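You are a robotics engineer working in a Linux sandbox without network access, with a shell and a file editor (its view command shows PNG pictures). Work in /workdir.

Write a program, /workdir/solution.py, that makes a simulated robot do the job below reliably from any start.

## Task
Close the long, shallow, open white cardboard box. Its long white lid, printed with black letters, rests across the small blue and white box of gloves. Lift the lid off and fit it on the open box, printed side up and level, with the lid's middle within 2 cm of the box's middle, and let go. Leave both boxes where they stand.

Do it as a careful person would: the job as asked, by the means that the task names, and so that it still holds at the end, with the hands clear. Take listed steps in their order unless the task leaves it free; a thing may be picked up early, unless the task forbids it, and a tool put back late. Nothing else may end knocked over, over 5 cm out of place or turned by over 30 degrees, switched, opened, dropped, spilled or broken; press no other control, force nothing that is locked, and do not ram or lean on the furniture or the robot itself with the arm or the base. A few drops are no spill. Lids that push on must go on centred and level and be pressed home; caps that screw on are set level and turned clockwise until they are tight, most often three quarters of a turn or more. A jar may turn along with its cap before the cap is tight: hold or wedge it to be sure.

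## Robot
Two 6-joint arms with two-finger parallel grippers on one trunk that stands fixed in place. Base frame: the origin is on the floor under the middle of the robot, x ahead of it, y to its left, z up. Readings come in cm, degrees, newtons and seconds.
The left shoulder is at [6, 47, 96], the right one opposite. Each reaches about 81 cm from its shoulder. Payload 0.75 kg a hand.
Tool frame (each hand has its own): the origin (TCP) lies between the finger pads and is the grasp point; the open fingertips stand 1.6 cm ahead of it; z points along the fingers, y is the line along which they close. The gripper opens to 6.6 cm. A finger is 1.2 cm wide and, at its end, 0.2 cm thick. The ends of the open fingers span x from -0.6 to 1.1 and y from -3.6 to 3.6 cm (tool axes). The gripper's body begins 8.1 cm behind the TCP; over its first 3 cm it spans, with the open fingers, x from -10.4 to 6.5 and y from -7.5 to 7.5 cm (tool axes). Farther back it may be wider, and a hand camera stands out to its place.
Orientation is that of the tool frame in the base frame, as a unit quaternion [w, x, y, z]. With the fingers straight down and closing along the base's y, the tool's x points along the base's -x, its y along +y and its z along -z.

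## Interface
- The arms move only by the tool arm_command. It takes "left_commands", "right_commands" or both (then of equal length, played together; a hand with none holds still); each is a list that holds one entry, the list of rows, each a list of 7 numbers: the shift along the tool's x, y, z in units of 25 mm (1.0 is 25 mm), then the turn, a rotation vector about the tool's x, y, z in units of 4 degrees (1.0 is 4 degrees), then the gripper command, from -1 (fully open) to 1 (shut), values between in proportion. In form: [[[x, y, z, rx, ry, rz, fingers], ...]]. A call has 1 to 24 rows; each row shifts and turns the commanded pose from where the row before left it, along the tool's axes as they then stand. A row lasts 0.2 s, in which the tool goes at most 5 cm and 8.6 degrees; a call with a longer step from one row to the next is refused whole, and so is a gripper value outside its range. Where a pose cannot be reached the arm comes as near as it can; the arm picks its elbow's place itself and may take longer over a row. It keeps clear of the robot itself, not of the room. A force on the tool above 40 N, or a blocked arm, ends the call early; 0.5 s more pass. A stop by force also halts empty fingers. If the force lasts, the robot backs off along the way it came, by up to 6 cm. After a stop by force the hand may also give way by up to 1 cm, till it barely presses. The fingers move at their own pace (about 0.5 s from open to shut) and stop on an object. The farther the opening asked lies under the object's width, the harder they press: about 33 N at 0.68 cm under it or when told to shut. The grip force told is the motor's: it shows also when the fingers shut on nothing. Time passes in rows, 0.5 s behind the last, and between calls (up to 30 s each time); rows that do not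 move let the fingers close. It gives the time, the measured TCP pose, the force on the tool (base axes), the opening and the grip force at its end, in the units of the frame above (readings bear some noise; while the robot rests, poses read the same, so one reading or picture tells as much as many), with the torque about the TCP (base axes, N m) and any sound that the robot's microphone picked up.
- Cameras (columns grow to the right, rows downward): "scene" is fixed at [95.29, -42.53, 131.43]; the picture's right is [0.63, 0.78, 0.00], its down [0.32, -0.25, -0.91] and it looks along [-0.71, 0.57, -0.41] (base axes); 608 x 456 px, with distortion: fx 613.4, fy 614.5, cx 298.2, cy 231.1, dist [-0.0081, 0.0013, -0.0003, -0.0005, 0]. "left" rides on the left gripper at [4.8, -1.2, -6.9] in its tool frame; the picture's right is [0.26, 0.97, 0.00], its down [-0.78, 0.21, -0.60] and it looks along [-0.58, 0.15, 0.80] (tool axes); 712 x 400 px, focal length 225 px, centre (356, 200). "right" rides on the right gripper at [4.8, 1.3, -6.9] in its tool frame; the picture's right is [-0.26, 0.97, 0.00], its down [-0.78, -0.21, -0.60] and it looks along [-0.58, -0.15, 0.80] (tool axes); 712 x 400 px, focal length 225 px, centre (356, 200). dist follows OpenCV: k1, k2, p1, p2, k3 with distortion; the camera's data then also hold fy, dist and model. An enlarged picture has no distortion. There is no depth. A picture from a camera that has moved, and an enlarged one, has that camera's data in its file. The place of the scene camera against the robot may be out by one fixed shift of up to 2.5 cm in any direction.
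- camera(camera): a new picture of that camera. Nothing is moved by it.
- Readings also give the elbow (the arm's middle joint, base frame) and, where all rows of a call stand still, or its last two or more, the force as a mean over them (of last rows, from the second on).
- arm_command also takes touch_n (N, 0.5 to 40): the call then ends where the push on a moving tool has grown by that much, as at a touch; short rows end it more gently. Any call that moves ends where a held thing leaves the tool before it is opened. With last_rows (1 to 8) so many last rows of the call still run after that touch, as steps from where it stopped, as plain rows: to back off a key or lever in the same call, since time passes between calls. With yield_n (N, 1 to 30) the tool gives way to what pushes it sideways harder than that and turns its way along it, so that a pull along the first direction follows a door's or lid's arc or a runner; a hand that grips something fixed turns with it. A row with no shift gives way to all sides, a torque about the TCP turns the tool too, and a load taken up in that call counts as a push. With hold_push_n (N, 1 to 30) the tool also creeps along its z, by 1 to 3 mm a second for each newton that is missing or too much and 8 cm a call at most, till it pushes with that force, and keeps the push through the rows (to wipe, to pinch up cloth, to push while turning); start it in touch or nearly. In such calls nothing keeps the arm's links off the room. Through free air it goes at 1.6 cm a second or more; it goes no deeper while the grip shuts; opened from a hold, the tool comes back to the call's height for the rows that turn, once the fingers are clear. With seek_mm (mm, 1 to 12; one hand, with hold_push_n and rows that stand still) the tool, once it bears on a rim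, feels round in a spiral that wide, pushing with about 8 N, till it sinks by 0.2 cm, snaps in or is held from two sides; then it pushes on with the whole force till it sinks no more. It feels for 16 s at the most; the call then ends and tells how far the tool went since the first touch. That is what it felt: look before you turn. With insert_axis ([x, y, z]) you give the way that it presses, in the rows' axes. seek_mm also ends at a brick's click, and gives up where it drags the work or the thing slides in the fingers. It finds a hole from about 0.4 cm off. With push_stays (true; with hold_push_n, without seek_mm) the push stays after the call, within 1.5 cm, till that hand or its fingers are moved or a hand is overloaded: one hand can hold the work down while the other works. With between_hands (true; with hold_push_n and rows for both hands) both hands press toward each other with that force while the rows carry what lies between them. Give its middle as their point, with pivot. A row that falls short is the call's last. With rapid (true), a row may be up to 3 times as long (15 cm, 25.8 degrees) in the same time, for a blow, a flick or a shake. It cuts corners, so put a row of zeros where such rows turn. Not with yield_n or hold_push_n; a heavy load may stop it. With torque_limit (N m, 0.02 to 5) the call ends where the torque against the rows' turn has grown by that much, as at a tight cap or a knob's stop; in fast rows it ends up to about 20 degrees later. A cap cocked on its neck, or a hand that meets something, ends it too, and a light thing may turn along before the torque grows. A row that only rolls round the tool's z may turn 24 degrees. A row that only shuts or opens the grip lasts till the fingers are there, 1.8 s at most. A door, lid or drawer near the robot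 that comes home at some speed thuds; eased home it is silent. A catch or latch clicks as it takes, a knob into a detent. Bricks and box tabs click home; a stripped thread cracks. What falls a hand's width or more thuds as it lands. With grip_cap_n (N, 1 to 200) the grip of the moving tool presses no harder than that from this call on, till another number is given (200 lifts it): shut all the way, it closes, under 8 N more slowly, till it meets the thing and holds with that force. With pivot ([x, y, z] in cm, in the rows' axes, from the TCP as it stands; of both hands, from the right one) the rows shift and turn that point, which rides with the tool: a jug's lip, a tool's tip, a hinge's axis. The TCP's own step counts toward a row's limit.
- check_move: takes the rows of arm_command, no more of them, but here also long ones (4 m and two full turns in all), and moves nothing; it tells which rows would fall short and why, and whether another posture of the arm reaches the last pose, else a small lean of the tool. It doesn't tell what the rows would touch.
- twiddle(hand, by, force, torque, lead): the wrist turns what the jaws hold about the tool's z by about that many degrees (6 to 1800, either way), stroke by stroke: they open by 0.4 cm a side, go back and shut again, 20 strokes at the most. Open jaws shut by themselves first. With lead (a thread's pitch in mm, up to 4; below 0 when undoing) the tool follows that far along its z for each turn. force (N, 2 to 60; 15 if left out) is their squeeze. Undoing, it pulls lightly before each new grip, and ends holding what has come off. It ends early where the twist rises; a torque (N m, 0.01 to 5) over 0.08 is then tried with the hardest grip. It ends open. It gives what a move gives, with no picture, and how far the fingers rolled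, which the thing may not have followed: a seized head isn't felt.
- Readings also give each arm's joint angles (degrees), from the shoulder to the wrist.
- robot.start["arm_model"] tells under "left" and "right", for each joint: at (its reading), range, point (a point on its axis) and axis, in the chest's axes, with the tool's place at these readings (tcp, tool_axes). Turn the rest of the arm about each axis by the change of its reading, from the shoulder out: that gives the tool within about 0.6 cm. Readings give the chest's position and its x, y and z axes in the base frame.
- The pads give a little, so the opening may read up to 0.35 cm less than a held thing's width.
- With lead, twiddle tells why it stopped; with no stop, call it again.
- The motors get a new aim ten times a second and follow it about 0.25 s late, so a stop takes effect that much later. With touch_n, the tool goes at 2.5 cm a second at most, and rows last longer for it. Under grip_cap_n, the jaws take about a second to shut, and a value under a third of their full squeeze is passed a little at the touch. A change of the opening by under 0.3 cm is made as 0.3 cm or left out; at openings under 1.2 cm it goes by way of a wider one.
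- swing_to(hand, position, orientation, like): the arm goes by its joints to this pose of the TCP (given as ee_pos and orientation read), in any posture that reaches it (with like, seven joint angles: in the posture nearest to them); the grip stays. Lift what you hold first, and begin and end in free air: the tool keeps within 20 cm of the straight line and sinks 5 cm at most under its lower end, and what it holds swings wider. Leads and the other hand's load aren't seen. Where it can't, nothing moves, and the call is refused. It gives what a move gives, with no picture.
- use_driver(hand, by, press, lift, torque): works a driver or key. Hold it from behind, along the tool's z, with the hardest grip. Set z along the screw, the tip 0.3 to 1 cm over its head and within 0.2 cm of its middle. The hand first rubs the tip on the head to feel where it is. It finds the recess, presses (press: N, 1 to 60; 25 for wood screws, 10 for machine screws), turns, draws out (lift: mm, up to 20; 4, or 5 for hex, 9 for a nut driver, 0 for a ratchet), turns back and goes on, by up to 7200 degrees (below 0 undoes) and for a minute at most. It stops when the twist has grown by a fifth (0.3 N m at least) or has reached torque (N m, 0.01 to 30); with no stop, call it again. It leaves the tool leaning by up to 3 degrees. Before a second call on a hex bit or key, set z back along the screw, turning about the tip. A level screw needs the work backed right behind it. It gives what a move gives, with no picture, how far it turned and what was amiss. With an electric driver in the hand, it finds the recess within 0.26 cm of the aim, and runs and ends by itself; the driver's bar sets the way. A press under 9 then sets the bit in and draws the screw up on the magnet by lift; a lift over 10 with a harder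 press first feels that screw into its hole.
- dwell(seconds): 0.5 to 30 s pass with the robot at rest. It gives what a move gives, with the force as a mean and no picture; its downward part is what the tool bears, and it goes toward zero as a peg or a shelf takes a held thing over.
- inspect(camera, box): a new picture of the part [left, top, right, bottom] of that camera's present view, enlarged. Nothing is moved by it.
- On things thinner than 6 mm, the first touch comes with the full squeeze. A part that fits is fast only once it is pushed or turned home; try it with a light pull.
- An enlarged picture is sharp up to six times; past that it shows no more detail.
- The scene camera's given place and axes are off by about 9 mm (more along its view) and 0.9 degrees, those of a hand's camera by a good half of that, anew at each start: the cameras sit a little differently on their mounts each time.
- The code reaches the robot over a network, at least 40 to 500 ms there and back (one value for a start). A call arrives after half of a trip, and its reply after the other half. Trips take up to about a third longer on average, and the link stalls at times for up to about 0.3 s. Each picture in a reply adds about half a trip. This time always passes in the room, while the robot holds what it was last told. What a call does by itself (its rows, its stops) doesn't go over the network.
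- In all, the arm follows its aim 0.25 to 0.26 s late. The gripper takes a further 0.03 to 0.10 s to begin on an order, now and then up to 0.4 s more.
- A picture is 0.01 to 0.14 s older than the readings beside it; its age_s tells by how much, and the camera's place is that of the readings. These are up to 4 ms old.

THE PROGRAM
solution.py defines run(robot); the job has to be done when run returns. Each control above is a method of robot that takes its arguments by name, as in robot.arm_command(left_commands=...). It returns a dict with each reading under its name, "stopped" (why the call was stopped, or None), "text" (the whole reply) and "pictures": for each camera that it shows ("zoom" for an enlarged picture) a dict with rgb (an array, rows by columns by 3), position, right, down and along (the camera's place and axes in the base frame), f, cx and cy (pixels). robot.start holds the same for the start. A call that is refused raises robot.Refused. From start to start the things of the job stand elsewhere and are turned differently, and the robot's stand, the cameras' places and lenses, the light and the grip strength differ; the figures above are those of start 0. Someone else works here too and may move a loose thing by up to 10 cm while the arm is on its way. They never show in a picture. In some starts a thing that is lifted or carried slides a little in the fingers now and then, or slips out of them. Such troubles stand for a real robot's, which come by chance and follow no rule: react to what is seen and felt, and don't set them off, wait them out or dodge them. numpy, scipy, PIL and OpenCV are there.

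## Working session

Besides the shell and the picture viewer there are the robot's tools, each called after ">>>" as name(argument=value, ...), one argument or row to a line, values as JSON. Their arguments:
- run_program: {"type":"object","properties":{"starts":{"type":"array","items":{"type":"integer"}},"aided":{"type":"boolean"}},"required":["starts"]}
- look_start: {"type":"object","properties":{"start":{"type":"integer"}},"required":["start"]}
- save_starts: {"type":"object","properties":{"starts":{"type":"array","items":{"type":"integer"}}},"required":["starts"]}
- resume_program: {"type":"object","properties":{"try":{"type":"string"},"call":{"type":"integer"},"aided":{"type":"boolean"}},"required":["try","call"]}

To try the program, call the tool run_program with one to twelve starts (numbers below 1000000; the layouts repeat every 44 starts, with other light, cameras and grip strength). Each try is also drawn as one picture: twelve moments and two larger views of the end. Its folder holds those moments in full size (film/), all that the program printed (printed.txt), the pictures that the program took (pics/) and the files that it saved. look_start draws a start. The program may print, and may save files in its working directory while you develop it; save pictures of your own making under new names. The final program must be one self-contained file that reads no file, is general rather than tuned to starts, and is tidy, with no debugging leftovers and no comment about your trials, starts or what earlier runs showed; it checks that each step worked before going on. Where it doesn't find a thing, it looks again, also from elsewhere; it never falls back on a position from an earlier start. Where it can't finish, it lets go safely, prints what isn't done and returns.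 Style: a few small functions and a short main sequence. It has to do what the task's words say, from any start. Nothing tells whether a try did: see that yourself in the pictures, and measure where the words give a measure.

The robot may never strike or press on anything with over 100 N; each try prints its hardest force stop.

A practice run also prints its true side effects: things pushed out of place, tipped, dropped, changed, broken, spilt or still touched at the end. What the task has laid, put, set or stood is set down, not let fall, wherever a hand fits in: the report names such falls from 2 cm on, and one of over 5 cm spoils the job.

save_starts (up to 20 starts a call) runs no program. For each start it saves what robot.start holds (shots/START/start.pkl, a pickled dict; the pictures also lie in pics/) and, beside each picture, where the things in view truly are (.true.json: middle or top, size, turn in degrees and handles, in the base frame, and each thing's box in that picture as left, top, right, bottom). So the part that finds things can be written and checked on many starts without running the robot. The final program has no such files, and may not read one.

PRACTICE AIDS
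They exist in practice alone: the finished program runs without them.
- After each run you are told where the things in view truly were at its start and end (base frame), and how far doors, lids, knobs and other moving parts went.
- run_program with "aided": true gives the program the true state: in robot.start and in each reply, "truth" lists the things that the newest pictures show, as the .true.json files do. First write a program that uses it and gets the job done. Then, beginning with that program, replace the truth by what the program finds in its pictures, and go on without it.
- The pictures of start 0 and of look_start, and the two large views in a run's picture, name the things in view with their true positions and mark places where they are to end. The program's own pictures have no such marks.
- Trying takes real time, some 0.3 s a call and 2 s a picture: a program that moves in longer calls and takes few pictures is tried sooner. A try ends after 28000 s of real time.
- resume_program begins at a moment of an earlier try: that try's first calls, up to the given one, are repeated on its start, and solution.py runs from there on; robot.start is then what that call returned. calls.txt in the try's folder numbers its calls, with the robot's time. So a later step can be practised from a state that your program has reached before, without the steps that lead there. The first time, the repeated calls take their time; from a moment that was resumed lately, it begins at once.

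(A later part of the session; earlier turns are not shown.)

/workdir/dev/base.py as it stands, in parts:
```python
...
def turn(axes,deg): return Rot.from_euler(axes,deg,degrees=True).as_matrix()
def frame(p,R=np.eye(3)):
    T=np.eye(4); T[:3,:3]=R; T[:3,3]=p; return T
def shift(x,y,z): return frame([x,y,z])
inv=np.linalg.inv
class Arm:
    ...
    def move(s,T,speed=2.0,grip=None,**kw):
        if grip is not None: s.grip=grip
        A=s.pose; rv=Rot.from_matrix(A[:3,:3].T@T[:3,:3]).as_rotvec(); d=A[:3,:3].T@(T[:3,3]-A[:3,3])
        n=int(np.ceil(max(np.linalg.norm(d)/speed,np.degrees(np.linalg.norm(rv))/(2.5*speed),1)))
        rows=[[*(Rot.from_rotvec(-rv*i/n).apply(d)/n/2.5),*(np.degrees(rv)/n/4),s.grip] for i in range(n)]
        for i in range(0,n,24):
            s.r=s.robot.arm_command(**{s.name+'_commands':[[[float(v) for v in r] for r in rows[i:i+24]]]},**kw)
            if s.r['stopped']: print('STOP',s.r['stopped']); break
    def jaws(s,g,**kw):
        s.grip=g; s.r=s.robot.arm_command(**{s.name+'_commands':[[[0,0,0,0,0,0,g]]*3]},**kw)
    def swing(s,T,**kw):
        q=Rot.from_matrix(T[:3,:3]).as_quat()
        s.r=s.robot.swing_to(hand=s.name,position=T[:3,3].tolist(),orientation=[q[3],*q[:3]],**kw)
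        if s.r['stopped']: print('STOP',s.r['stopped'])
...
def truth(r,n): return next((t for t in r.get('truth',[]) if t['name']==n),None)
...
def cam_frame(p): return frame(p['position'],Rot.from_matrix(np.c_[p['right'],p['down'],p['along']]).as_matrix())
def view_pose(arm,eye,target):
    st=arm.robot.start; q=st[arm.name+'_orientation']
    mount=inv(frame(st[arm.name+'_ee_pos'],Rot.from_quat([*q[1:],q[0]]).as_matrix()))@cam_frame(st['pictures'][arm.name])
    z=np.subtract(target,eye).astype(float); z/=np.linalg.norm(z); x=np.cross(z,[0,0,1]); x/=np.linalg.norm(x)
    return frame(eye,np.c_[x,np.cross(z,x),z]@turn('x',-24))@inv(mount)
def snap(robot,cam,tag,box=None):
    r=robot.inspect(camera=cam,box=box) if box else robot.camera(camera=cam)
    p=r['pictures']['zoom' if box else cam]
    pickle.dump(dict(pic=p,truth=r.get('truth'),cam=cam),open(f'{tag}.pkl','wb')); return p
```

>>> run_program(
  starts=[0,4,9,18,25,28],
  aided=true,
)

```text
start 0: the program ran to its end; ended at 20 s after 13 calls; force stops 0; side effects: none; picture: runs/006_start0/film.png
truly, at the start (base frame, cm): chart paper box lid middle [54.0, -5.1, 98.2], turned 0.0 degrees; chart paper box middle [44.8, 19.5, 91.6], turned -170.0 degrees; box of nitrile gloves middle [54.0, -5.1, 93.3], turned -90.0 degrees; steel bath lid middle [56.5, 56.0, 120.7], turned -90.0 degrees
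truly, at the end (base frame, cm): chart paper box lid middle [54.0, -5.1, 98.2], turned 0.0 degrees; chart paper box middle [44.8, 19.5, 91.6], turned -170.0 degrees; steel bath lid middle [56.5, 56.0, 120.7], turned -90.0 degrees; box of nitrile gloves middle [54.0, -5.1, 93.3], turned -90.0 degrees; centrifuge speed knob middle [58.0, -51.0, 93.2], turned to 0.0 degrees (shut 0.0, open 270.0); centrifuge lid middle [72.9, -48.0, 107.6], turned to -0.0 degrees (shut 0.0, open 100.0)
truly, parts that move: centrifuge speed knob turns from 0 (shut) to 270 (open) degrees: 0 at the start, 0 to 0 on the way, 0 at the end; centrifuge lid turns from 0 (shut) to 100 (open) degrees: -0 at the start, -0 to -0 on the way, -0 at the end
R1 4.5 [ 37.56 -27.44 123.82] yaw 70.7 tilt 38.6 F [12.0, 2.5, 9.0] w 0.0 22.9 [10.3, -14.1, 0.0, 85.2, 43.6, 80.6, 110.2]  |[54.0, -5.1, 98.2] y0.0 t0 [96.6, 99.9] |[44.8, 19.5, 91.6] y-170.0 t0 [90.0, 93.2]
L1 6.5 [ 26.07  31.88 124.68] yaw -49.8 tilt 36.0 F [5.6, -2.6, 11.2] w 0.0 25.8 [16.1, -43.4, 0.0, 104.5, 28.0, 72.1, 134.7]  |[54.0, -5.1, 98.2] y0.0 t0 [96.6, 99.9] |[44.8, 19.5, 91.6] y-170.0 t0 [90.0, 93.2]
R2 10.5 [ 23.73 -11.28 127.25] yaw 23.0 tilt 43.1 F [-0.6, -13.3, -14.3] w 0.0 22.9 [81.8, -3.5, 0.0, 64.5, -38.8, 90.0, -146.6]  |[54.0, -5.1, 98.2] y0.0 t0 [96.6, 99.9] |[44.8, 19.5, 91.6] y-170.0 t0 [90.0, 93.2]
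R3 14.7 [ 42.62 -11.17 121.67] yaw 76.7 tilt 35.7 F [-2.5, -2.3, 3.6] w 0.0 23.2 [31.4, 7.2, 0.0, 66.7, 38.8, 67.2, 117.2]  |[54.0, -5.1, 98.2] y0.0 t0 [96.6, 99.9] |[44.8, 19.5, 91.6] y-170.0 t0 [90.0, 93.2]
L2 19.5 [ 29.4   29.44 121.13] yaw -28.4 tilt 44.0 F [-4.1, 3.2, -12.6] w 0.0 25.9 [45.0, -35.7, 0.0, 103.9, 167.1, -67.5, 2.0]  |[54.0, -5.1, 98.2] y0.0 t0 [96.6, 99.9] |[44.8, 19.5, 91.6] y-170.0 t0 [90.0, 93.2]

start 4: the program ran to its end; ended at 22 s after 13 calls; force stops 0; side effects: none; picture: runs/006_start4/film.png
truly, at the start (base frame, cm): chart paper box lid middle [44.0, -7.9, 98.2], turned 0.0 degrees; chart paper box middle [39.0, 19.4, 91.6], turned -22.0 degrees; centrifuge power button middle [48.7, -61.4, 92.6], slid to -0.0 (shut 0.0, open 0.2); centrifuge lid middle [62.9, -53.0, 107.6], turned to -0.0 degrees (shut 0.0, open 100.0); centrifuge middle [63.2, -53.0, 98.0], turned -90.0 degrees; box of nitrile gloves middle [44.0, -7.9, 93.3], turned -90.0 degrees; steel bath lid middle [46.5, 51.0, 120.7], turned -90.0 degrees; warming bath return hose middle [57.3, 38.0, 128.3]
truly, at the end (base frame, cm): chart paper box lid middle [44.0, -7.9, 98.2], turned 0.0 degrees; chart paper box middle [39.0, 19.4, 91.6], turned -22.0 degrees; steel bath lid middle [46.5, 51.0, 120.7], turned -90.0 degrees; warming bath return hose middle [57.3, 38.0, 128.3]; box of nitrile gloves middle [44.0, -7.9, 93.3], turned -90.0 degrees; centrifuge lid middle [62.9, -53.0, 107.6], turned to -0.0 degrees (shut 0.0, open 100.0); small white cup middle [46.9, 68.5, 119.8], turned -90.0 degrees
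truly, parts that move: centrifuge power button slides from 0 (shut) to 2 (open) mm: -0 at the start, -0 to -0 on the way, -0 at the end; centrifuge lid turns from 0 (shut) to 100 (open) degrees: -0 at the start, -0 to -0 on the way, -0 at the end
R1 5.6 [ 37.68 -27.75 123.83] yaw 70.2 tilt 38.5 F [13.1, 0.6, 11.4] w 0.0 26.2 [9.7, -14.2, 0.0, 85.4, 43.8, 80.6, 109.7]  |[44.0, -7.9, 98.2] y0.0 t0 [96.6, 99.9] |[39.0, 19.4, 91.6] y-22.0 t0 [90.0, 93.2]
L1 7.8 [ 26.09  31.71 124.71] yaw -49.8 tilt 35.7 F [6.5, -2.1, 12.5] w 0.0 26.0 [16.8, -43.3, 0.0, 104.4, 27.8, 71.6, 135.0]  |[44.0, -7.9, 98.2] y0.0 t0 [96.6, 99.9] |[39.0, 19.4, 91.6] y-22.0 t0 [90.0, 93.2]
R2 12.2 [ 23.64 -11.3  127.19] yaw 22.7 tilt 42.7 F [-0.1, -13.5, -14.1] w 0.0 25.6 [82.2, -3.7, 0.0, 64.9, -39.3, 90.0, -146.3]  |[44.0, -7.9, 98.2] y0.0 t0 [96.6, 99.9] |[39.0, 19.4, 91.6] y-22.0 t0 [90.0, 93.2]
R3 16.8 [ 42.57 -11.22 121.71] yaw 76.9 tilt 35.4 F [0.2, -0.5, 5.8] w 0.0 25.5 [31.3, 7.1, 0.0, 66.9, 39.1, 67.2, 117.0]  |[44.0, -7.9, 98.2] y0.0 t0 [96.6, 99.9] |[39.0, 19.4, 91.6] y-22.0 t0 [90.0, 93.2]
L2 22.0 [ 29.38  29.23 121.24] yaw -28.6 tilt 43.8 F [-4.8, 4.7, -12.5] w 0.0 25.7 [45.5, -35.5, 0.0, 103.7, 166.7, -67.4, 2.2]  |[44.0, -7.9, 98.2] y0.0 t0 [96.6, 99.9] |[39.0, 19.4, 91.6] y-22.0 t0 [90.0, 93.2]

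start 9: the program ran to its end; ended at 24 s after 13 calls; force stops 0; side effects: none; picture: runs/006_start9/film.png
truly, at the start (base frame, cm): chart paper box lid middle [50.6, -13.0, 98.2], turned 0.0 degrees; chart paper box middle [54.6, 21.8, 91.6], turned -31.0 degrees; centrifuge power button middle [58.7, -56.4, 92.6], slid to -0.0 (shut 0.0, open 0.2); centrifuge speed knob middle [58.0, -51.0, 93.2], turned to 0.0 degrees (shut 0.0, open 270.0); box of nitrile gloves middle [50.6, -13.0, 93.3], turned -90.0 degrees; centrifuge lid middle [72.9, -48.0, 107.6], turned to -0.0 degrees (shut 0.0, open 100.0)
truly, at the end (base frame, cm): chart paper box lid middle [50.6, -13.0, 98.2], turned 0.0 degrees; chart paper box middle [54.6, 21.8, 91.6], turned -31.0 degrees; box of nitrile gloves middle [50.6, -13.0, 93.3], turned -90.0 degrees; steel bath lid middle [56.5, 56.0, 120.7], turned -90.0 degrees; centrifuge speed knob middle [58.0, -51.0, 93.2], turned to 0.0 degrees (shut 0.0, open 270.0); centrifuge lid middle [72.9, -48.0, 107.6], turned to -0.0 degrees (shut 0.0, open 100.0)
truly, parts that move: centrifuge power button slides from 0 (shut) to 2 (open) mm: -0 at the start, -0 to -0 on the way, -0 at the end; centrifuge speed knob turns from 0 (shut) to 270 (open) degrees: 0 at the start, 0 to 0 on the way, 0 at the end; centrifuge lid turns from 0 (shut) to 100 (open) degrees: -0 at the start, -0 to -0 on the way, -0 at the end
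R1 5.8 [ 37.63 -27.68 123.87] yaw 70.2 tilt 38.1 F [12.3, 0.8, 9.2] w 0.0 25.6 [9.8, -14.4, 0.0, 85.6, 44.0, 80.3, 109.7]  |[50.6, -13.0, 98.2] y0.0 t0 [96.6, 99.9] |[54.6, 21.8, 91.6] y-31.0 t0 [90.0, 93.2]
L1 8.6 [ 26.25  31.86 124.64] yaw -49.4 tilt 35.9 F [4.8, -2.7, 10.3] w 0.0 25.8 [16.4, -43.2, 0.0, 104.5, 27.7, 71.6, 134.6]  |[50.6, -13.0, 98.2] y0.0 t0 [96.6, 99.9] |[54.6, 21.8, 91.6] y-31.0 t0 [90.0, 93.2]
R2 13.3 [ 23.66 -11.18 127.22] yaw 23.1 tilt 42.7 F [-0.5, -12.6, -13.7] w 0.0 25.9 [82.1, -3.6, 0.0, 64.8, -39.1, 89.7, -146.4]  |[50.6, -13.0, 98.2] y0.0 t0 [96.6, 99.9] |[54.6, 21.8, 91.6] y-31.0 t0 [90.0, 93.2]
R3 18.0 [ 42.64 -11.14 121.54] yaw 76.9 tilt 35.8 F [-4.4, -1.8, -0.4] w 0.0 26.1 [31.3, 7.4, 0.0, 66.8, 39.1, 67.2, 116.9]  |[50.6, -13.0, 98.2] y0.0 t0 [96.6, 99.9] |[54.6, 21.8, 91.6] y-31.0 t0 [90.0, 93.2]
L2 23.6 [ 29.54  29.48 121.29] yaw -28.1 tilt 43.6 F [-2.1, 4.1, -9.2] w 0.0 25.6 [44.8, -35.6, 0.0, 103.6, 167.0, -67.4, 1.7]  |[50.6, -13.0, 98.2] y0.0 t0 [96.6, 99.9] |[54.6, 21.8, 91.6] y-31.0 t0 [90.0, 93.2]

start 18: the program ran to its end; ended at 21 s after 13 calls; force stops 0; side effects: none; picture: runs/006_start18/film.png
truly, at the start (base frame, cm): chart paper box lid middle [49.0, -20.8, 98.2], turned 0.0 degrees; chart paper box middle [46.0, 15.5, 91.6], turned 80.0 degrees; centrifuge power button middle [53.7, -56.4, 92.6], slid to -0.0 (shut 0.0, open 0.2); centrifuge speed knob middle [53.1, -51.0, 93.2], turned to 0.0 degrees (shut 0.0, open 270.0); box of nitrile gloves middle [49.0, -20.8, 93.3], turned -90.0 degrees; centrifuge lid middle [67.9, -48.0, 107.6], turned to -0.0 degrees (shut 0.0, open 100.0)
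truly, at the end (base frame, cm): chart paper box lid middle [49.0, -20.8, 98.2], turned 0.0 degrees; chart paper box middle [46.0, 15.5, 91.6], turned 80.0 degrees; box of nitrile gloves middle [49.0, -20.8, 93.3], turned -90.0 degrees; steel bath lid middle [51.5, 56.0, 120.7], turned -90.0 degrees; warming bath return hose middle [62.3, 43.0, 128.3]; centrifuge lid middle [67.9, -48.0, 107.6], turned to -0.0 degrees (shut 0.0, open 100.0); centrifuge speed knob middle [53.1, -51.0, 93.2], turned to 0.0 degrees (shut 0.0, open 270.0)
truly, parts that move: centrifuge power button slides from 0 (shut) to 2 (open) mm: -0 at the start, -0 to -0 on the way, -0 at the end; centrifuge speed knob turns from 0 (shut) to 270 (open) degrees: 0 at the start, 0 to 0 on the way, 0 at the end; centrifuge lid turns from 0 (shut) to 100 (open) degrees: -0 at the start, -0 to -0 on the way, -0 at the end
R1 5.1 [ 37.7  -27.65 123.82] yaw 70.5 tilt 38.4 F [13.3, -0.1, 10.3] w 0.0 17.0 [9.9, -14.1, 0.0, 85.2, 43.7, 80.6, 109.9]  |[49.0, -20.8, 98.2] y0.0 t0 [96.6, 99.9] |[46.0, 15.5, 91.6] y80.0 t0 [90.0, 93.2]
L1 7.4 [ 26.11  31.63 124.73] yaw -50.0 tilt 35.9 F [6.1, -3.1, 13.5] w 0.0 18.1 [17.0, -43.0, 0.0, 104.3, 27.8, 71.8, 135.4]  |[49.0, -20.8, 98.2] y0.0 t0 [96.6, 99.9] |[46.0, 15.5, 91.6] y80.0 t0 [90.0, 93.2]
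R2 11.6 [ 23.68 -11.23 127.2 ] yaw 22.7 tilt 42.6 F [0.1, -12.9, -13.7] w 0.0 16.9 [82.2, -3.6, 0.0, 65.0, -39.4, 89.8, -146.2]  |[49.0, -20.8, 98.2] y0.0 t0 [96.6, 99.9] |[46.0, 15.5, 91.6] y80.0 t0 [90.0, 93.2]
R3 15.8 [ 42.56 -11.22 121.59] yaw 76.8 tilt 35.6 F [-1.2, 0.6, 3.3] w 0.0 17.0 [31.3, 7.0, 0.0, 67.2, 39.0, 67.0, 116.7]  |[49.0, -20.8, 98.2] y0.0 t0 [96.6, 99.9] |[46.0, 15.5, 91.6] y80.0 t0 [90.0, 93.2]
L2 20.5 [ 29.35  29.33 121.27] yaw -28.2 tilt 43.7 F [-4.0, 5.9, -14.3] w 0.0 17.9 [45.6, -35.6, 0.0, 103.7, 166.5, -67.5, 2.6]  |[49.0, -20.8, 98.2] y0.0 t0 [96.6, 99.9] |[46.0, 15.5, 91.6] y80.0 t0 [90.0, 93.2]

start 25: the program ran to its end; ended at 24 s after 13 calls; force stops 0; side effects: none; picture: runs/006_start25/film.png
truly, at the start (base frame, cm): chart paper box lid middle [44.0, 0.4, 98.2], turned 0.0 degrees; chart paper box middle [35.8, 31.3, 91.6], turned 164.0 degrees; centrifuge speed knob middle [48.1, -46.0, 93.2], turned to 0.0 degrees (shut 0.0, open 270.0); centrifuge power button middle [48.7, -51.4, 92.6], slid to -0.0 (shut 0.0, open 0.2); centrifuge lid middle [62.9, -43.0, 107.6], turned to -0.0 degrees (shut 0.0, open 100.0); centrifuge middle [63.2, -43.0, 98.0], turned -90.0 degrees; box of nitrile gloves middle [44.0, 0.4, 93.3], turned -90.0 degrees
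truly, at the end (base frame, cm): chart paper box lid middle [44.0, 0.4, 98.2], turned 0.0 degrees; chart paper box middle [35.8, 31.3, 91.6], turned 164.0 degrees; centrifuge lid middle [62.9, -43.0, 107.6], turned to -0.0 degrees (shut 0.0, open 100.0); steel bath lid middle [46.5, 61.0, 120.7], turned -90.0 degrees; centrifuge speed knob middle [48.1, -46.0, 93.2], turned to 0.0 degrees (shut 0.0, open 270.0); centrifuge middle [63.2, -43.0, 98.0], turned -90.0 degrees; centrifuge power button middle [48.7, -51.4, 92.6], slid to -0.0 (shut 0.0, open 0.2); box of nitrile gloves middle [44.0, 0.4, 93.3], turned -90.0 degrees
truly, parts that move: centrifuge speed knob turns from 0 (shut) to 270 (open) degrees: 0 at the start, 0 to 0 on the way, 0 at the end; centrifuge power button slides from 0 (shut) to 2 (open) mm: -0 at the start, -0 to -0 on the way, -0 at the end; centrifuge lid turns from 0 (shut) to 100 (open) degrees: -0 at the start, -0 to -0 on the way, -0 at the end
R1 5.6 [ 36.81 -27.88 124.25] yaw 70.0 tilt 38.0 F [-8.6, -4.2, -9.3] w 0.0 26.0 [9.7, -15.9, 0.0, 86.3, 44.0, 80.7, 109.7]  |[44.0, 0.4, 98.2] y0.0 t0 [96.6, 99.9] |[35.8, 31.3, 91.6] y164.0 t0 [90.0, 93.2]
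L1 8.5 [ 26.16  31.74 124.79] yaw -49.7 tilt 35.7 F [4.7, -2.1, 12.7] w 0.0 25.6 [16.5, -43.2, 0.0, 104.4, 28.0, 71.6, 134.9]  |[44.0, 0.4, 98.2] y0.0 t0 [96.6, 99.9] |[35.8, 31.3, 91.6] y164.0 t0 [90.0, 93.2]
R2 13.3 [ 23.67 -11.19 127.13] yaw 23.0 tilt 42.7 F [0.4, -11.7, -13.6] w 0.0 26.0 [82.2, -3.7, 0.0, 65.1, -39.2, 89.7, -146.3]  |[44.0, 0.4, 98.2] y0.0 t0 [96.6, 99.9] |[35.8, 31.3, 91.6] y164.0 t0 [90.0, 93.2]
R3 18.1 [ 42.63 -11.19 121.29] yaw 76.9 tilt 36.0 F [-6.9, -3.8, -2.7] w 0.0 25.6 [31.3, 7.2, 0.0, 67.3, 38.8, 67.2, 117.0]  |[44.0, 0.4, 98.2] y0.0 t0 [96.6, 99.9] |[35.8, 31.3, 91.6] y164.0 t0 [90.0, 93.2]
L2 23.9 [ 29.55  29.29 121.33] yaw -28.4 tilt 43.5 F [-2.7, 4.2, -9.3] w 0.0 26.2 [45.1, -35.4, 0.0, 103.5, 167.0, -67.2, 1.7]  |[44.0, 0.4, 98.2] y0.0 t0 [96.6, 99.9] |[35.8, 31.3, 91.6] y164.0 t0 [90.0, 93.2]

start 28: the program ran to its end; ended at 23 s after 13 calls; force stops 0; side effects: none; picture: runs/006_start28/film.png
truly, at the start (base frame, cm): chart paper box lid middle [64.9, -18.0, 98.2], turned 0.0 degrees; chart paper box middle [62.7, 13.4, 91.6], turned -28.0 degrees; centrifuge power button middle [58.7, -61.4, 92.6], slid to -0.0 (shut 0.0, open 0.2); centrifuge speed knob middle [58.0, -56.0, 93.2], turned to 0.0 degrees (shut 0.0, open 270.0)
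truly, at the end (base frame, cm): chart paper box lid middle [64.9, -18.0, 98.2], turned 0.0 degrees; chart paper box middle [62.7, 13.4, 91.6], turned -28.0 degrees; steel bath lid middle [56.5, 51.0, 120.7], turned -90.0 degrees; box of nitrile gloves middle [64.9, -18.0, 93.3], turned -90.0 degrees
truly, parts that move: centrifuge power button slides from 0 (shut) to 2 (open) mm: -0 at the start, -0 to -0 on the way, -0 at the end; centrifuge speed knob turns from 0 (shut) to 270 (open) degrees: 0 at the start, 0 to 0 on the way, 0 at the end
R1 5.5 [ 37.77 -27.64 123.76] yaw 70.3 tilt 38.0 F [13.3, 0.4, 10.4] w 0.0 19.2 [9.8, -14.1, 0.0, 85.6, 44.1, 80.2, 109.8]  |[64.9, -18.0, 98.2] y0.0 t0 [96.6, 99.9] |[62.7, 13.4, 91.6] y-28.0 t0 [90.0, 93.2]
L1 8.2 [ 26.11  31.78 124.57] yaw -49.6 tilt 35.6 F [5.2, -2.7, 9.4] w 0.0 18.1 [16.6, -43.5, 0.0, 104.9, 27.9, 71.4, 134.9]  |[64.9, -18.0, 98.2] y0.0 t0 [96.6, 99.9] |[62.7, 13.4, 91.6] y-28.0 t0 [90.0, 93.2]
R2 12.8 [ 23.71 -11.22 127.23] yaw 22.8 tilt 42.6 F [0.5, -14.1, -14.1] w 0.0 19.6 [82.1, -3.6, 0.0, 64.8, -39.4, 89.8, -146.3]  |[64.9, -18.0, 98.2] y0.0 t0 [96.6, 99.9] |[62.7, 13.4, 91.6] y-28.0 t0 [90.0, 93.2]
R3 17.4 [ 42.57 -11.14 121.74] yaw 76.5 tilt 35.4 F [0.4, 0.7, 5.9] w 0.0 19.4 [31.4, 7.0, 0.0, 67.1, 39.0, 66.7, 116.9]  |[64.9, -18.0, 98.2] y0.0 t0 [96.6, 99.9] |[62.7, 13.4, 91.6] y-28.0 t0 [90.0, 93.2]
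L2 22.7 [ 29.43  29.4  121.16] yaw -28.0 tilt 43.7 F [-2.5, 4.6, -9.3] w 0.0 18.6 [45.4, -35.7, 0.0, 103.9, 166.5, -67.3, 2.5]  |[64.9, -18.0, 98.2] y0.0 t0 [96.6, 99.9] |[62.7, 13.4, 91.6] y-28.0 t0 [90.0, 93.2]
```

```bash
cd /workdir; ls runs/006_start0 runs/006_start0/pics | tr '\n' ' '; python3 - <<'E'
import pickle,cv2,numpy as np
rows=[]
for s in (0,4,18,28):
    ims=[pickle.load(open(f'runs/006_start{s}/{t}.pkl','rb'))['pic']['rgb'][:,:,::-1] for t in ('r1','l1')]
    rows.append(np.hstack(ims))
cv2.imwrite('pics/a.png',np.vstack(rows))
E
```

```text
runs/006_start0: calls.txt film film.png l1.pkl l2.pkl pics printed.txt r1.pkl r2.pkl r3.pkl solution.py  runs/006_start0/pics: 000_left.json 000_left.png 000_right.json 000_right.png 000_scene.json 000_scene.png 004_right.json 004_right.png 007_left.json 007_left.png 009_right.json 009_right.png 012_right.json 012_right.png 015_left.json 015_left.png 
```

View /workdir/pics/a.png

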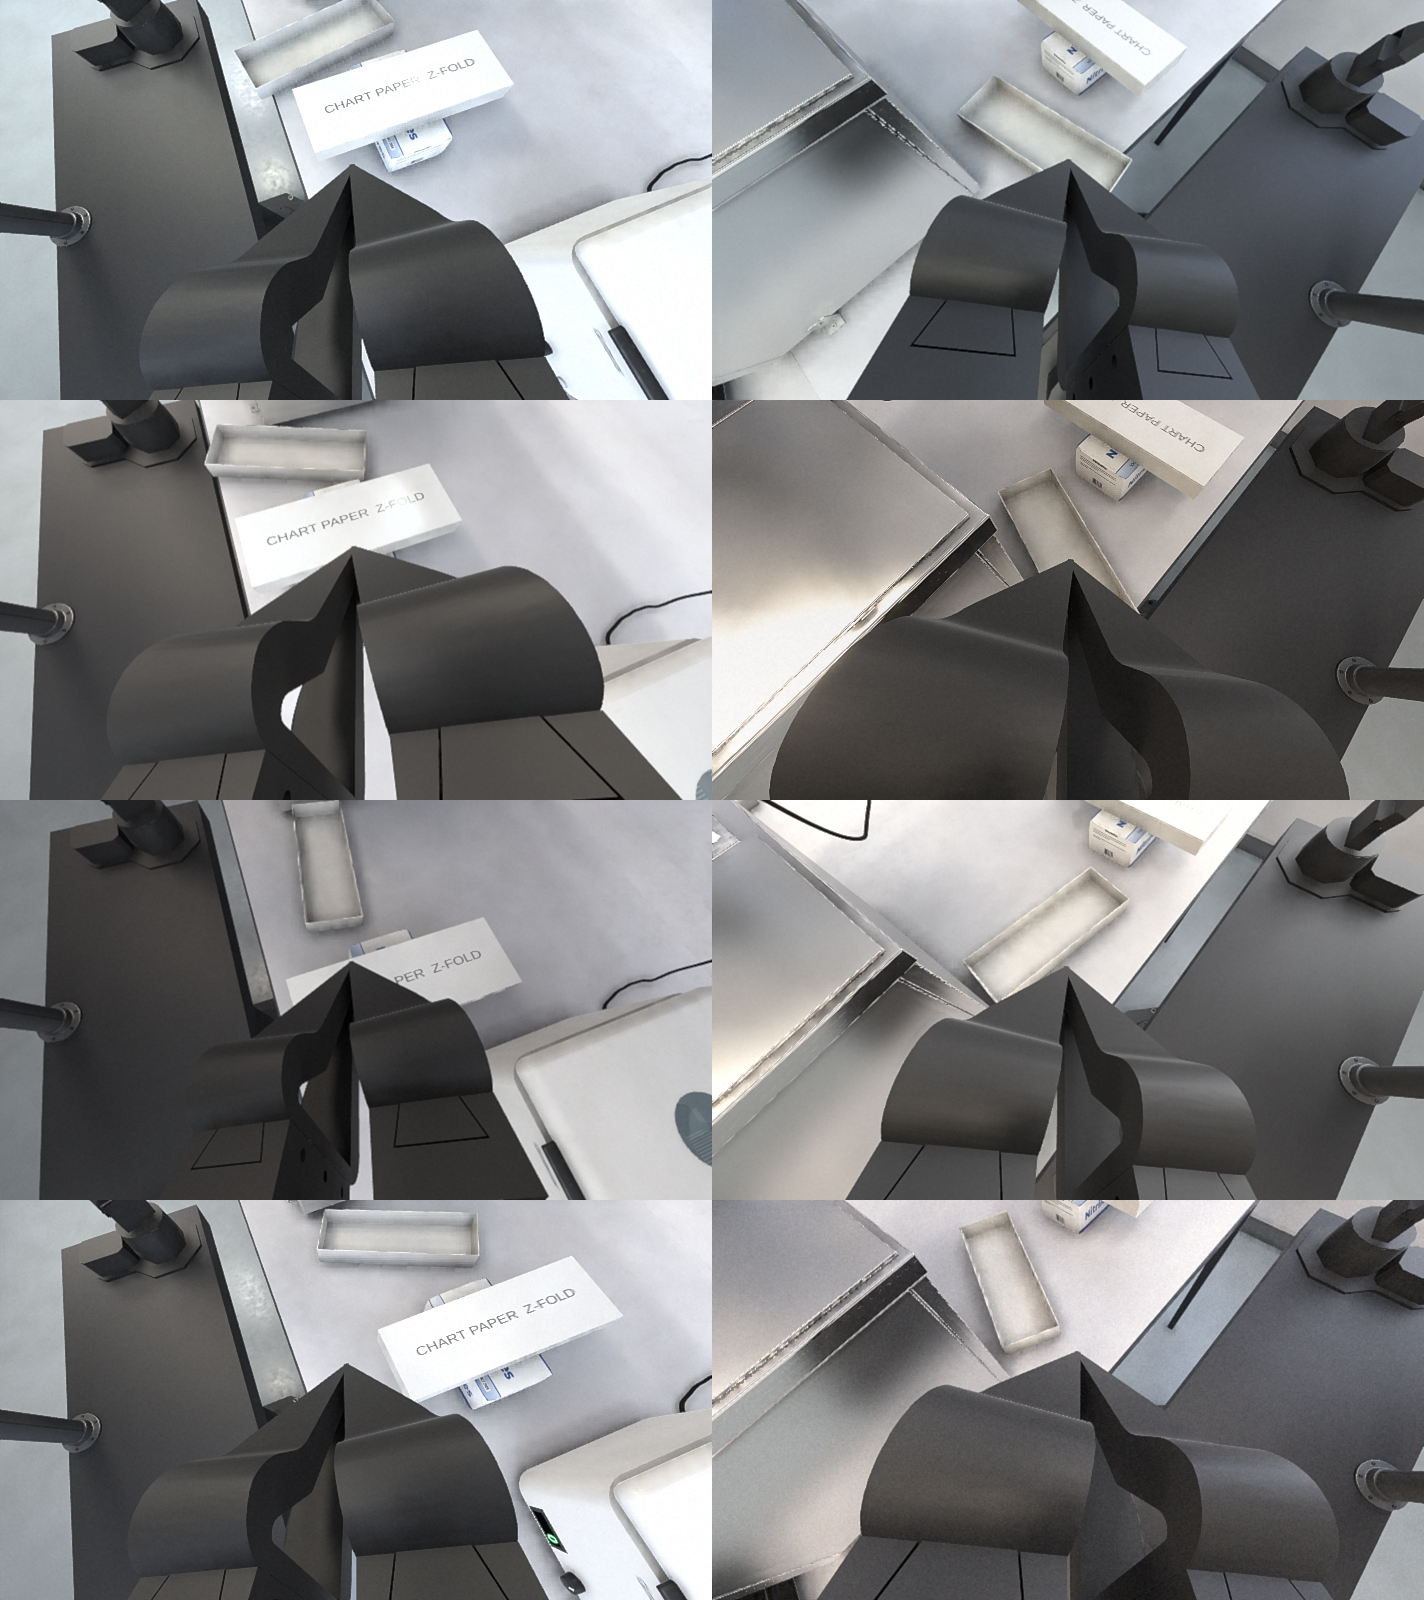

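```bash
cd /workdir; cat > /tmp/a.py <<'E'
exec(open('dev/base.py').read())
for s in (0,1,2,3,4,5,6,7,9,18,25,28):
    st=pickle.load(open(f'shots/{s}/start.pkl','rb')); o=''
    for h in ('left','right'):
        q=st[h+'_orientation']; p=st['pictures'][h]
        M=inv(frame(st[h+'_ee_pos'],Rot.from_quat([*q[1:],q[0]]).as_matrix()))@cam_frame(p)
        tip=inv(M)@[0.25,0,1.6,1]
        o+=f" {M[:3,3]} {M[:3,2]} f{p['f']} {p['cx']},{p['cy']} tip{tip[:2]/tip[2]*p['f']+[356,200]} {'dist' in p}|"
    print(s,o)
E
python3 /tmp/a.py
```

```text
0  [ 4.86 -1.2  -6.85] [-0.57  0.15  0.8 ] f225.2 356.0,200.0 tip[355.4  172.22] False| [ 4.74  1.26 -6.93] [-0.58 -0.15  0.8 ] f225.2 356.0,200.0 tip[354.63 168.82] False|
1  [ 4.66 -1.2  -6.8 ] [-0.58  0.15  0.8 ] f225.2 356.0,200.0 tip[356.88 167.9 ] False| [ 4.76  1.25 -6.92] [-0.58 -0.15  0.8 ] f225.2 356.0,200.0 tip[355.25 169.16] False|
2  [ 4.86 -1.21 -6.88] [-0.57  0.16  0.8 ] f225.2 356.0,200.0 tip[354.85 171.55] False| [ 4.8   1.26 -6.89] [-0.58 -0.15  0.8 ] f225.2 356.0,200.0 tip[353.91 170.51] False|
3  [ 4.83 -1.34 -6.85] [-0.58  0.15  0.8 ] f225.2 356.0,200.0 tip[358.63 171.74] False| [ 4.79  1.28 -6.9 ] [-0.58 -0.15  0.8 ] f225.2 356.0,200.0 tip[354.21 170.14] False|
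4  [ 4.71 -1.31 -6.83] [-0.58  0.15  0.8 ] f225.2 356.0,200.0 tip[358.62 169.22] False| [ 4.79  1.27 -6.9 ] [-0.58 -0.15  0.8 ] f225.2 356.0,200.0 tip[354.15 170.1 ] False|
5  [ 4.78 -1.13 -6.88] [-0.58  0.15  0.8 ] f225.2 356.0,200.0 tip[354.07 169.59] False| [ 4.77  1.27 -6.89] [-0.58 -0.15  0.8 ] f225.2 356.0,200.0 tip[354.02 169.54] False|
6  [ 4.8  -1.15 -6.85] [-0.58  0.15  0.8 ] f225.2 356.0,200.0 tip[354.59 169.67] False| [ 4.76  1.27 -6.89] [-0.58 -0.15  0.8 ] f225.2 356.0,200.0 tip[354.21 169.48] False|
7  [ 4.72 -1.13 -6.84] [-0.58  0.15  0.8 ] f225.2 356.0,200.0 tip[355.15 169.02] False| [ 4.78  1.26 -6.92] [-0.58 -0.15  0.8 ] f225.2 356.0,200.0 tip[354.87 169.86] False|
9  [ 4.79 -1.16 -6.89] [-0.58  0.15  0.8 ] f225.2 356.0,200.0 tip[354.61 169.39] False| [ 4.75  1.27 -6.91] [-0.58 -0.15  0.8 ] f225.2 356.0,200.0 tip[354.09 168.89] False|
18  [ 4.69 -1.34 -6.85] [-0.58  0.15  0.8 ] f225.2 356.0,200.0 tip[359.76 168.66] False| [ 4.77  1.27 -6.9 ] [-0.58 -0.15  0.8 ] f225.2 356.0,200.0 tip[354.52 169.6 ] False|
25  [ 4.66 -1.25 -6.86] [-0.58  0.15  0.8 ] f225.2 356.0,200.0 tip[357.8  167.83] False| [ 4.79  1.3  -6.9 ] [-0.58 -0.15  0.8 ] f225.2 356.0,200.0 tip[353.54 170.14] False|
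28  [ 4.85 -1.29 -6.88] [-0.58  0.15  0.8 ] f225.2 356.0,200.0 tip[357.58 171.25] False| [ 4.76  1.27 -6.93] [-0.58 -0.15  0.8 ] f225.2 356.0,200.0 tip[354.45 168.83] False|
```

```bash
cd /workdir; cat >> dev/base.py <<'E'
def zoom_box(pic,pts,m=15):
    P=(inv(cam_frame(pic))@np.c_[pts,np.ones(len(pts))].T).T
    uv=P[:,:2]/P[:,2:3]*pic['f']+[pic['cx'],pic['cy']]
    return [int(v) for v in np.r_[np.maximum(uv.min(0)-m,0),np.minimum(uv.max(0)+m,[712,400])]]
def corners(t):
    return np.array([t['centre']+turn('z',t['yaw'])@(np.array(t['size'])/2*[a,b,c]) for a in(-1,1) for b in(-1,1) for c in(-1,1)])
E
cat > dev/e3.py <<'E'
def run(robot):
    L=Arm(robot,'left'); R=Arm(robot,'right')
    lid=truth(robot.start,'chart paper box lid'); box=truth(robot.start,'chart paper box')
    for a in (L,R):
        T=shift(0,0,10)@a.pose; T[0,3]=min(T[0,3],27); a.move(T,4,grip=1)
    R.swing(view_pose(R,[42,-14,130],box['centre'])); p=snap(robot,'right','rb'); snap(robot,'right','rbz',zoom_box(p,corners(box)))
    R.swing(view_pose(R,[36,-30,133],lid['centre'])); p=snap(robot,'right','rl'); snap(robot,'right','rlz',zoom_box(p,corners(lid)))
    L.swing(view_pose(L,[24,30,128],box['centre'])); p=snap(robot,'left','lb'); snap(robot,'left','lbz',zoom_box(p,corners(box)))
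    for a,y in ((R,-18),(L,12)):
        a.swing(view_pose(a,[36,y,124],[75,0,100]))
        for g in (-1,0):
            a.jaws(g); snap(robot,a.name,f'f_{a.name}_{g}'); print(a.r[a.name+'_width'],end=' ')
        a.swing(view_pose(a,[25,y*2.2,130],[60,0,90]))
E
cat dev/base.py dev/e3.py > solution.py
```

```text
(no output)
```

>>> run_program(
  starts=[1,4,13,18],
  aided=true,
)

```text
start 1: the program ran to its end; ended at 26 s after 23 calls; force stops 0; side effects: none; picture: runs/007_start1/film.png
truly, at the start (base frame, cm): chart paper box lid middle [49.0, -12.0, 98.2], turned 0.0 degrees; chart paper box middle [45.3, 19.5, 91.6], turned 13.0 degrees; centrifuge power button middle [53.7, -61.4, 92.6], slid to -0.0 (shut 0.0, open 0.2); centrifuge lid middle [67.9, -53.0, 107.6], turned to -0.0 degrees (shut 0.0, open 100.0); box of nitrile gloves middle [49.0, -12.0, 93.3], turned -90.0 degrees; centrifuge middle [68.2, -53.0, 98.0], turned -90.0 degrees; steel bath lid middle [51.5, 51.0, 120.7], turned -90.0 degrees
truly, at the end (base frame, cm): chart paper box lid middle [49.0, -12.0, 98.2], turned 0.0 degrees; chart paper box middle [45.3, 19.5, 91.6], turned 13.0 degrees; steel bath lid middle [51.5, 51.0, 120.7], turned -90.0 degrees; centrifuge speed knob middle [53.0, -56.0, 93.2], turned to 0.0 degrees (shut 0.0, open 270.0); box of nitrile gloves middle [49.0, -12.0, 93.3], turned -90.0 degrees
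truly, parts that move: centrifuge power button slides from 0 (shut) to 2 (open) mm: -0 at the start, -0 to -0 on the way, -0 at the end; centrifuge lid turns from 0 (shut) to 100 (open) degrees: -0 at the start, -0 to -0 on the way, -0 at the end; centrifuge speed knob turns from 0 (shut) to 270 (open) degrees: 0 at the start, 0 to 0 on the way, 0 at the end
6.6 3.3 6.58 3.28

start 4: the program ran to its end; ended at 31 s after 23 calls; force stops 0; side effects: none; picture: runs/007_start4/film.png
truly, at the start (base frame, cm): chart paper box lid middle [44.0, -7.9, 98.2], turned 0.0 degrees; chart paper box middle [39.0, 19.4, 91.6], turned -22.0 degrees; centrifuge power button middle [48.7, -61.4, 92.6], slid to -0.0 (shut 0.0, open 0.2); centrifuge lid middle [62.9, -53.0, 107.6], turned to -0.0 degrees (shut 0.0, open 100.0); centrifuge middle [63.2, -53.0, 98.0], turned -90.0 degrees; box of nitrile gloves middle [44.0, -7.9, 93.3], turned -90.0 degrees; steel bath lid middle [46.5, 51.0, 120.7], turned -90.0 degrees; warming bath return hose middle [57.3, 38.0, 128.3]
truly, at the end (base frame, cm): chart paper box lid middle [44.0, -7.9, 98.2], turned 0.0 degrees; chart paper box middle [39.0, 19.4, 91.6], turned -22.0 degrees; warming bath return hose middle [57.3, 38.0, 128.3]; steel bath lid middle [46.5, 51.0, 120.7], turned -90.0 degrees; centrifuge speed knob middle [48.1, -56.0, 93.2], turned to 0.0 degrees (shut 0.0, open 270.0); centrifuge lid middle [62.9, -53.0, 107.6], turned to -0.0 degrees (shut 0.0, open 100.0); centrifuge power button middle [48.7, -61.4, 92.6], slid to -0.0 (shut 0.0, open 0.2); box of nitrile gloves middle [44.0, -7.9, 93.3], turned -90.0 degrees
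truly, parts that move: centrifuge power button slides from 0 (shut) to 2 (open) mm: -0 at the start, -0 to -0 on the way, -0 at the end; centrifuge lid turns from 0 (shut) to 100 (open) degrees: -0 at the start, -0 to -0 on the way, -0 at the end; centrifuge speed knob turns from 0 (shut) to 270 (open) degrees: 0 at the start, 0 to 0 on the way, 0 at the end
6.6 3.3 6.55 3.25

start 13: the program ran to its end; ended at 31 s after 23 calls; force stops 0; side effects: none; picture: runs/007_start13/film.png
truly, at the start (base frame, cm): chart paper box lid middle [49.0, -7.2, 98.2], turned 0.0 degrees; chart paper box middle [50.0, 17.5, 91.6], turned -21.0 degrees; box of nitrile gloves middle [49.0, -7.2, 93.3], turned -90.0 degrees; centrifuge lid middle [67.9, -48.0, 107.6], turned to -0.0 degrees (shut 0.0, open 100.0); centrifuge middle [68.2, -48.0, 98.0], turned -90.0 degrees
truly, at the end (base frame, cm): chart paper box lid middle [49.0, -7.2, 98.2], turned 0.0 degrees; chart paper box middle [50.0, 17.5, 91.6], turned -21.0 degrees; warming bath return hose middle [62.3, 43.0, 128.3]; steel bath lid middle [51.5, 56.0, 120.7], turned -90.0 degrees; centrifuge speed knob middle [53.0, -51.0, 93.2], turned to 0.0 degrees (shut 0.0, open 270.0); centrifuge power button middle [53.7, -56.4, 92.6], slid to -0.0 (shut 0.0, open 0.2); centrifuge lid middle [67.9, -48.0, 107.6], turned to -0.0 degrees (shut 0.0, open 100.0)
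truly, parts that move: centrifuge lid turns from 0 (shut) to 100 (open) degrees: -0 at the start, -0 to -0 on the way, -0 at the end; centrifuge speed knob turns from 0 (shut) to 270 (open) degrees: 0 at the start, 0 to 0 on the way, 0 at the end; centrifuge power button slides from 0 (shut) to 2 (open) mm: -0 at the start, -0 to -0 on the way, -0 at the end
6.58 3.28 6.61 3.31

start 18: the program ran to its end; ended at 27 s after 23 calls; force stops 0; side effects: none; picture: runs/007_start18/film.png
truly, at the start (base frame, cm): chart paper box lid middle [49.0, -20.8, 98.2], turned 0.0 degrees; chart paper box middle [46.0, 15.5, 91.6], turned 80.0 degrees; centrifuge power button middle [53.7, -56.4, 92.6], slid to -0.0 (shut 0.0, open 0.2); centrifuge speed knob middle [53.1, -51.0, 93.2], turned to 0.0 degrees (shut 0.0, open 270.0); box of nitrile gloves middle [49.0, -20.8, 93.3], turned -90.0 degrees; centrifuge lid middle [67.9, -48.0, 107.6], turned to -0.0 degrees (shut 0.0, open 100.0)
truly, at the end (base frame, cm): chart paper box lid middle [49.0, -20.8, 98.2], turned 0.0 degrees; chart paper box middle [46.0, 15.5, 91.6], turned 80.0 degrees; box of nitrile gloves middle [49.0, -20.8, 93.3], turned -90.0 degrees; warming bath return hose middle [62.3, 43.0, 128.3]; steel bath lid middle [51.5, 56.0, 120.7], turned -90.0 degrees; centrifuge speed knob middle [53.1, -51.0, 93.2], turned to 0.0 degrees (shut 0.0, open 270.0); centrifuge lid middle [67.9, -48.0, 107.6], turned to -0.0 degrees (shut 0.0, open 100.0); centrifuge power button middle [53.7, -56.4, 92.6], slid to -0.0 (shut 0.0, open 0.2)
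truly, parts that move: centrifuge power button slides from 0 (shut) to 2 (open) mm: -0 at the start, -0 to -0 on the way, -0 at the end; centrifuge speed knob turns from 0 (shut) to 270 (open) degrees: 0 at the start, 0 to 0 on the way, 0 at the end; centrifuge lid turns from 0 (shut) to 100 (open) degrees: -0 at the start, -0 to -0 on the way, -0 at the end
6.59 3.29 6.6 3.3
```

```bash
cd /workdir; python3 - <<'E'
import pickle,cv2,numpy as np
g=lambda s,t: pickle.load(open(f'runs/007_start{s}/{t}.pkl','rb'))['pic']
rows=[np.hstack([g(s,t)['rgb'][:,:,::-1] for s,t in r]) for r in [[(1,'rbz'),(4,'lbz')],[(13,'rbz'),(18,'rlz')],[(4,'rlz'),(13,'f_left_-1')]]]
cv2.imwrite('pics/a.png',np.vstack(rows))
print([g(s,t)['f'] for s in (1,4,13,18) for t in ('rbz','lbz','rlz')])
E
```

```text
[662.2, 426.8, 433.0, 596.4, 396.8, 506.0, 735.4, 437.2, 464.2, 457.2, 539.3, 381.6]
```

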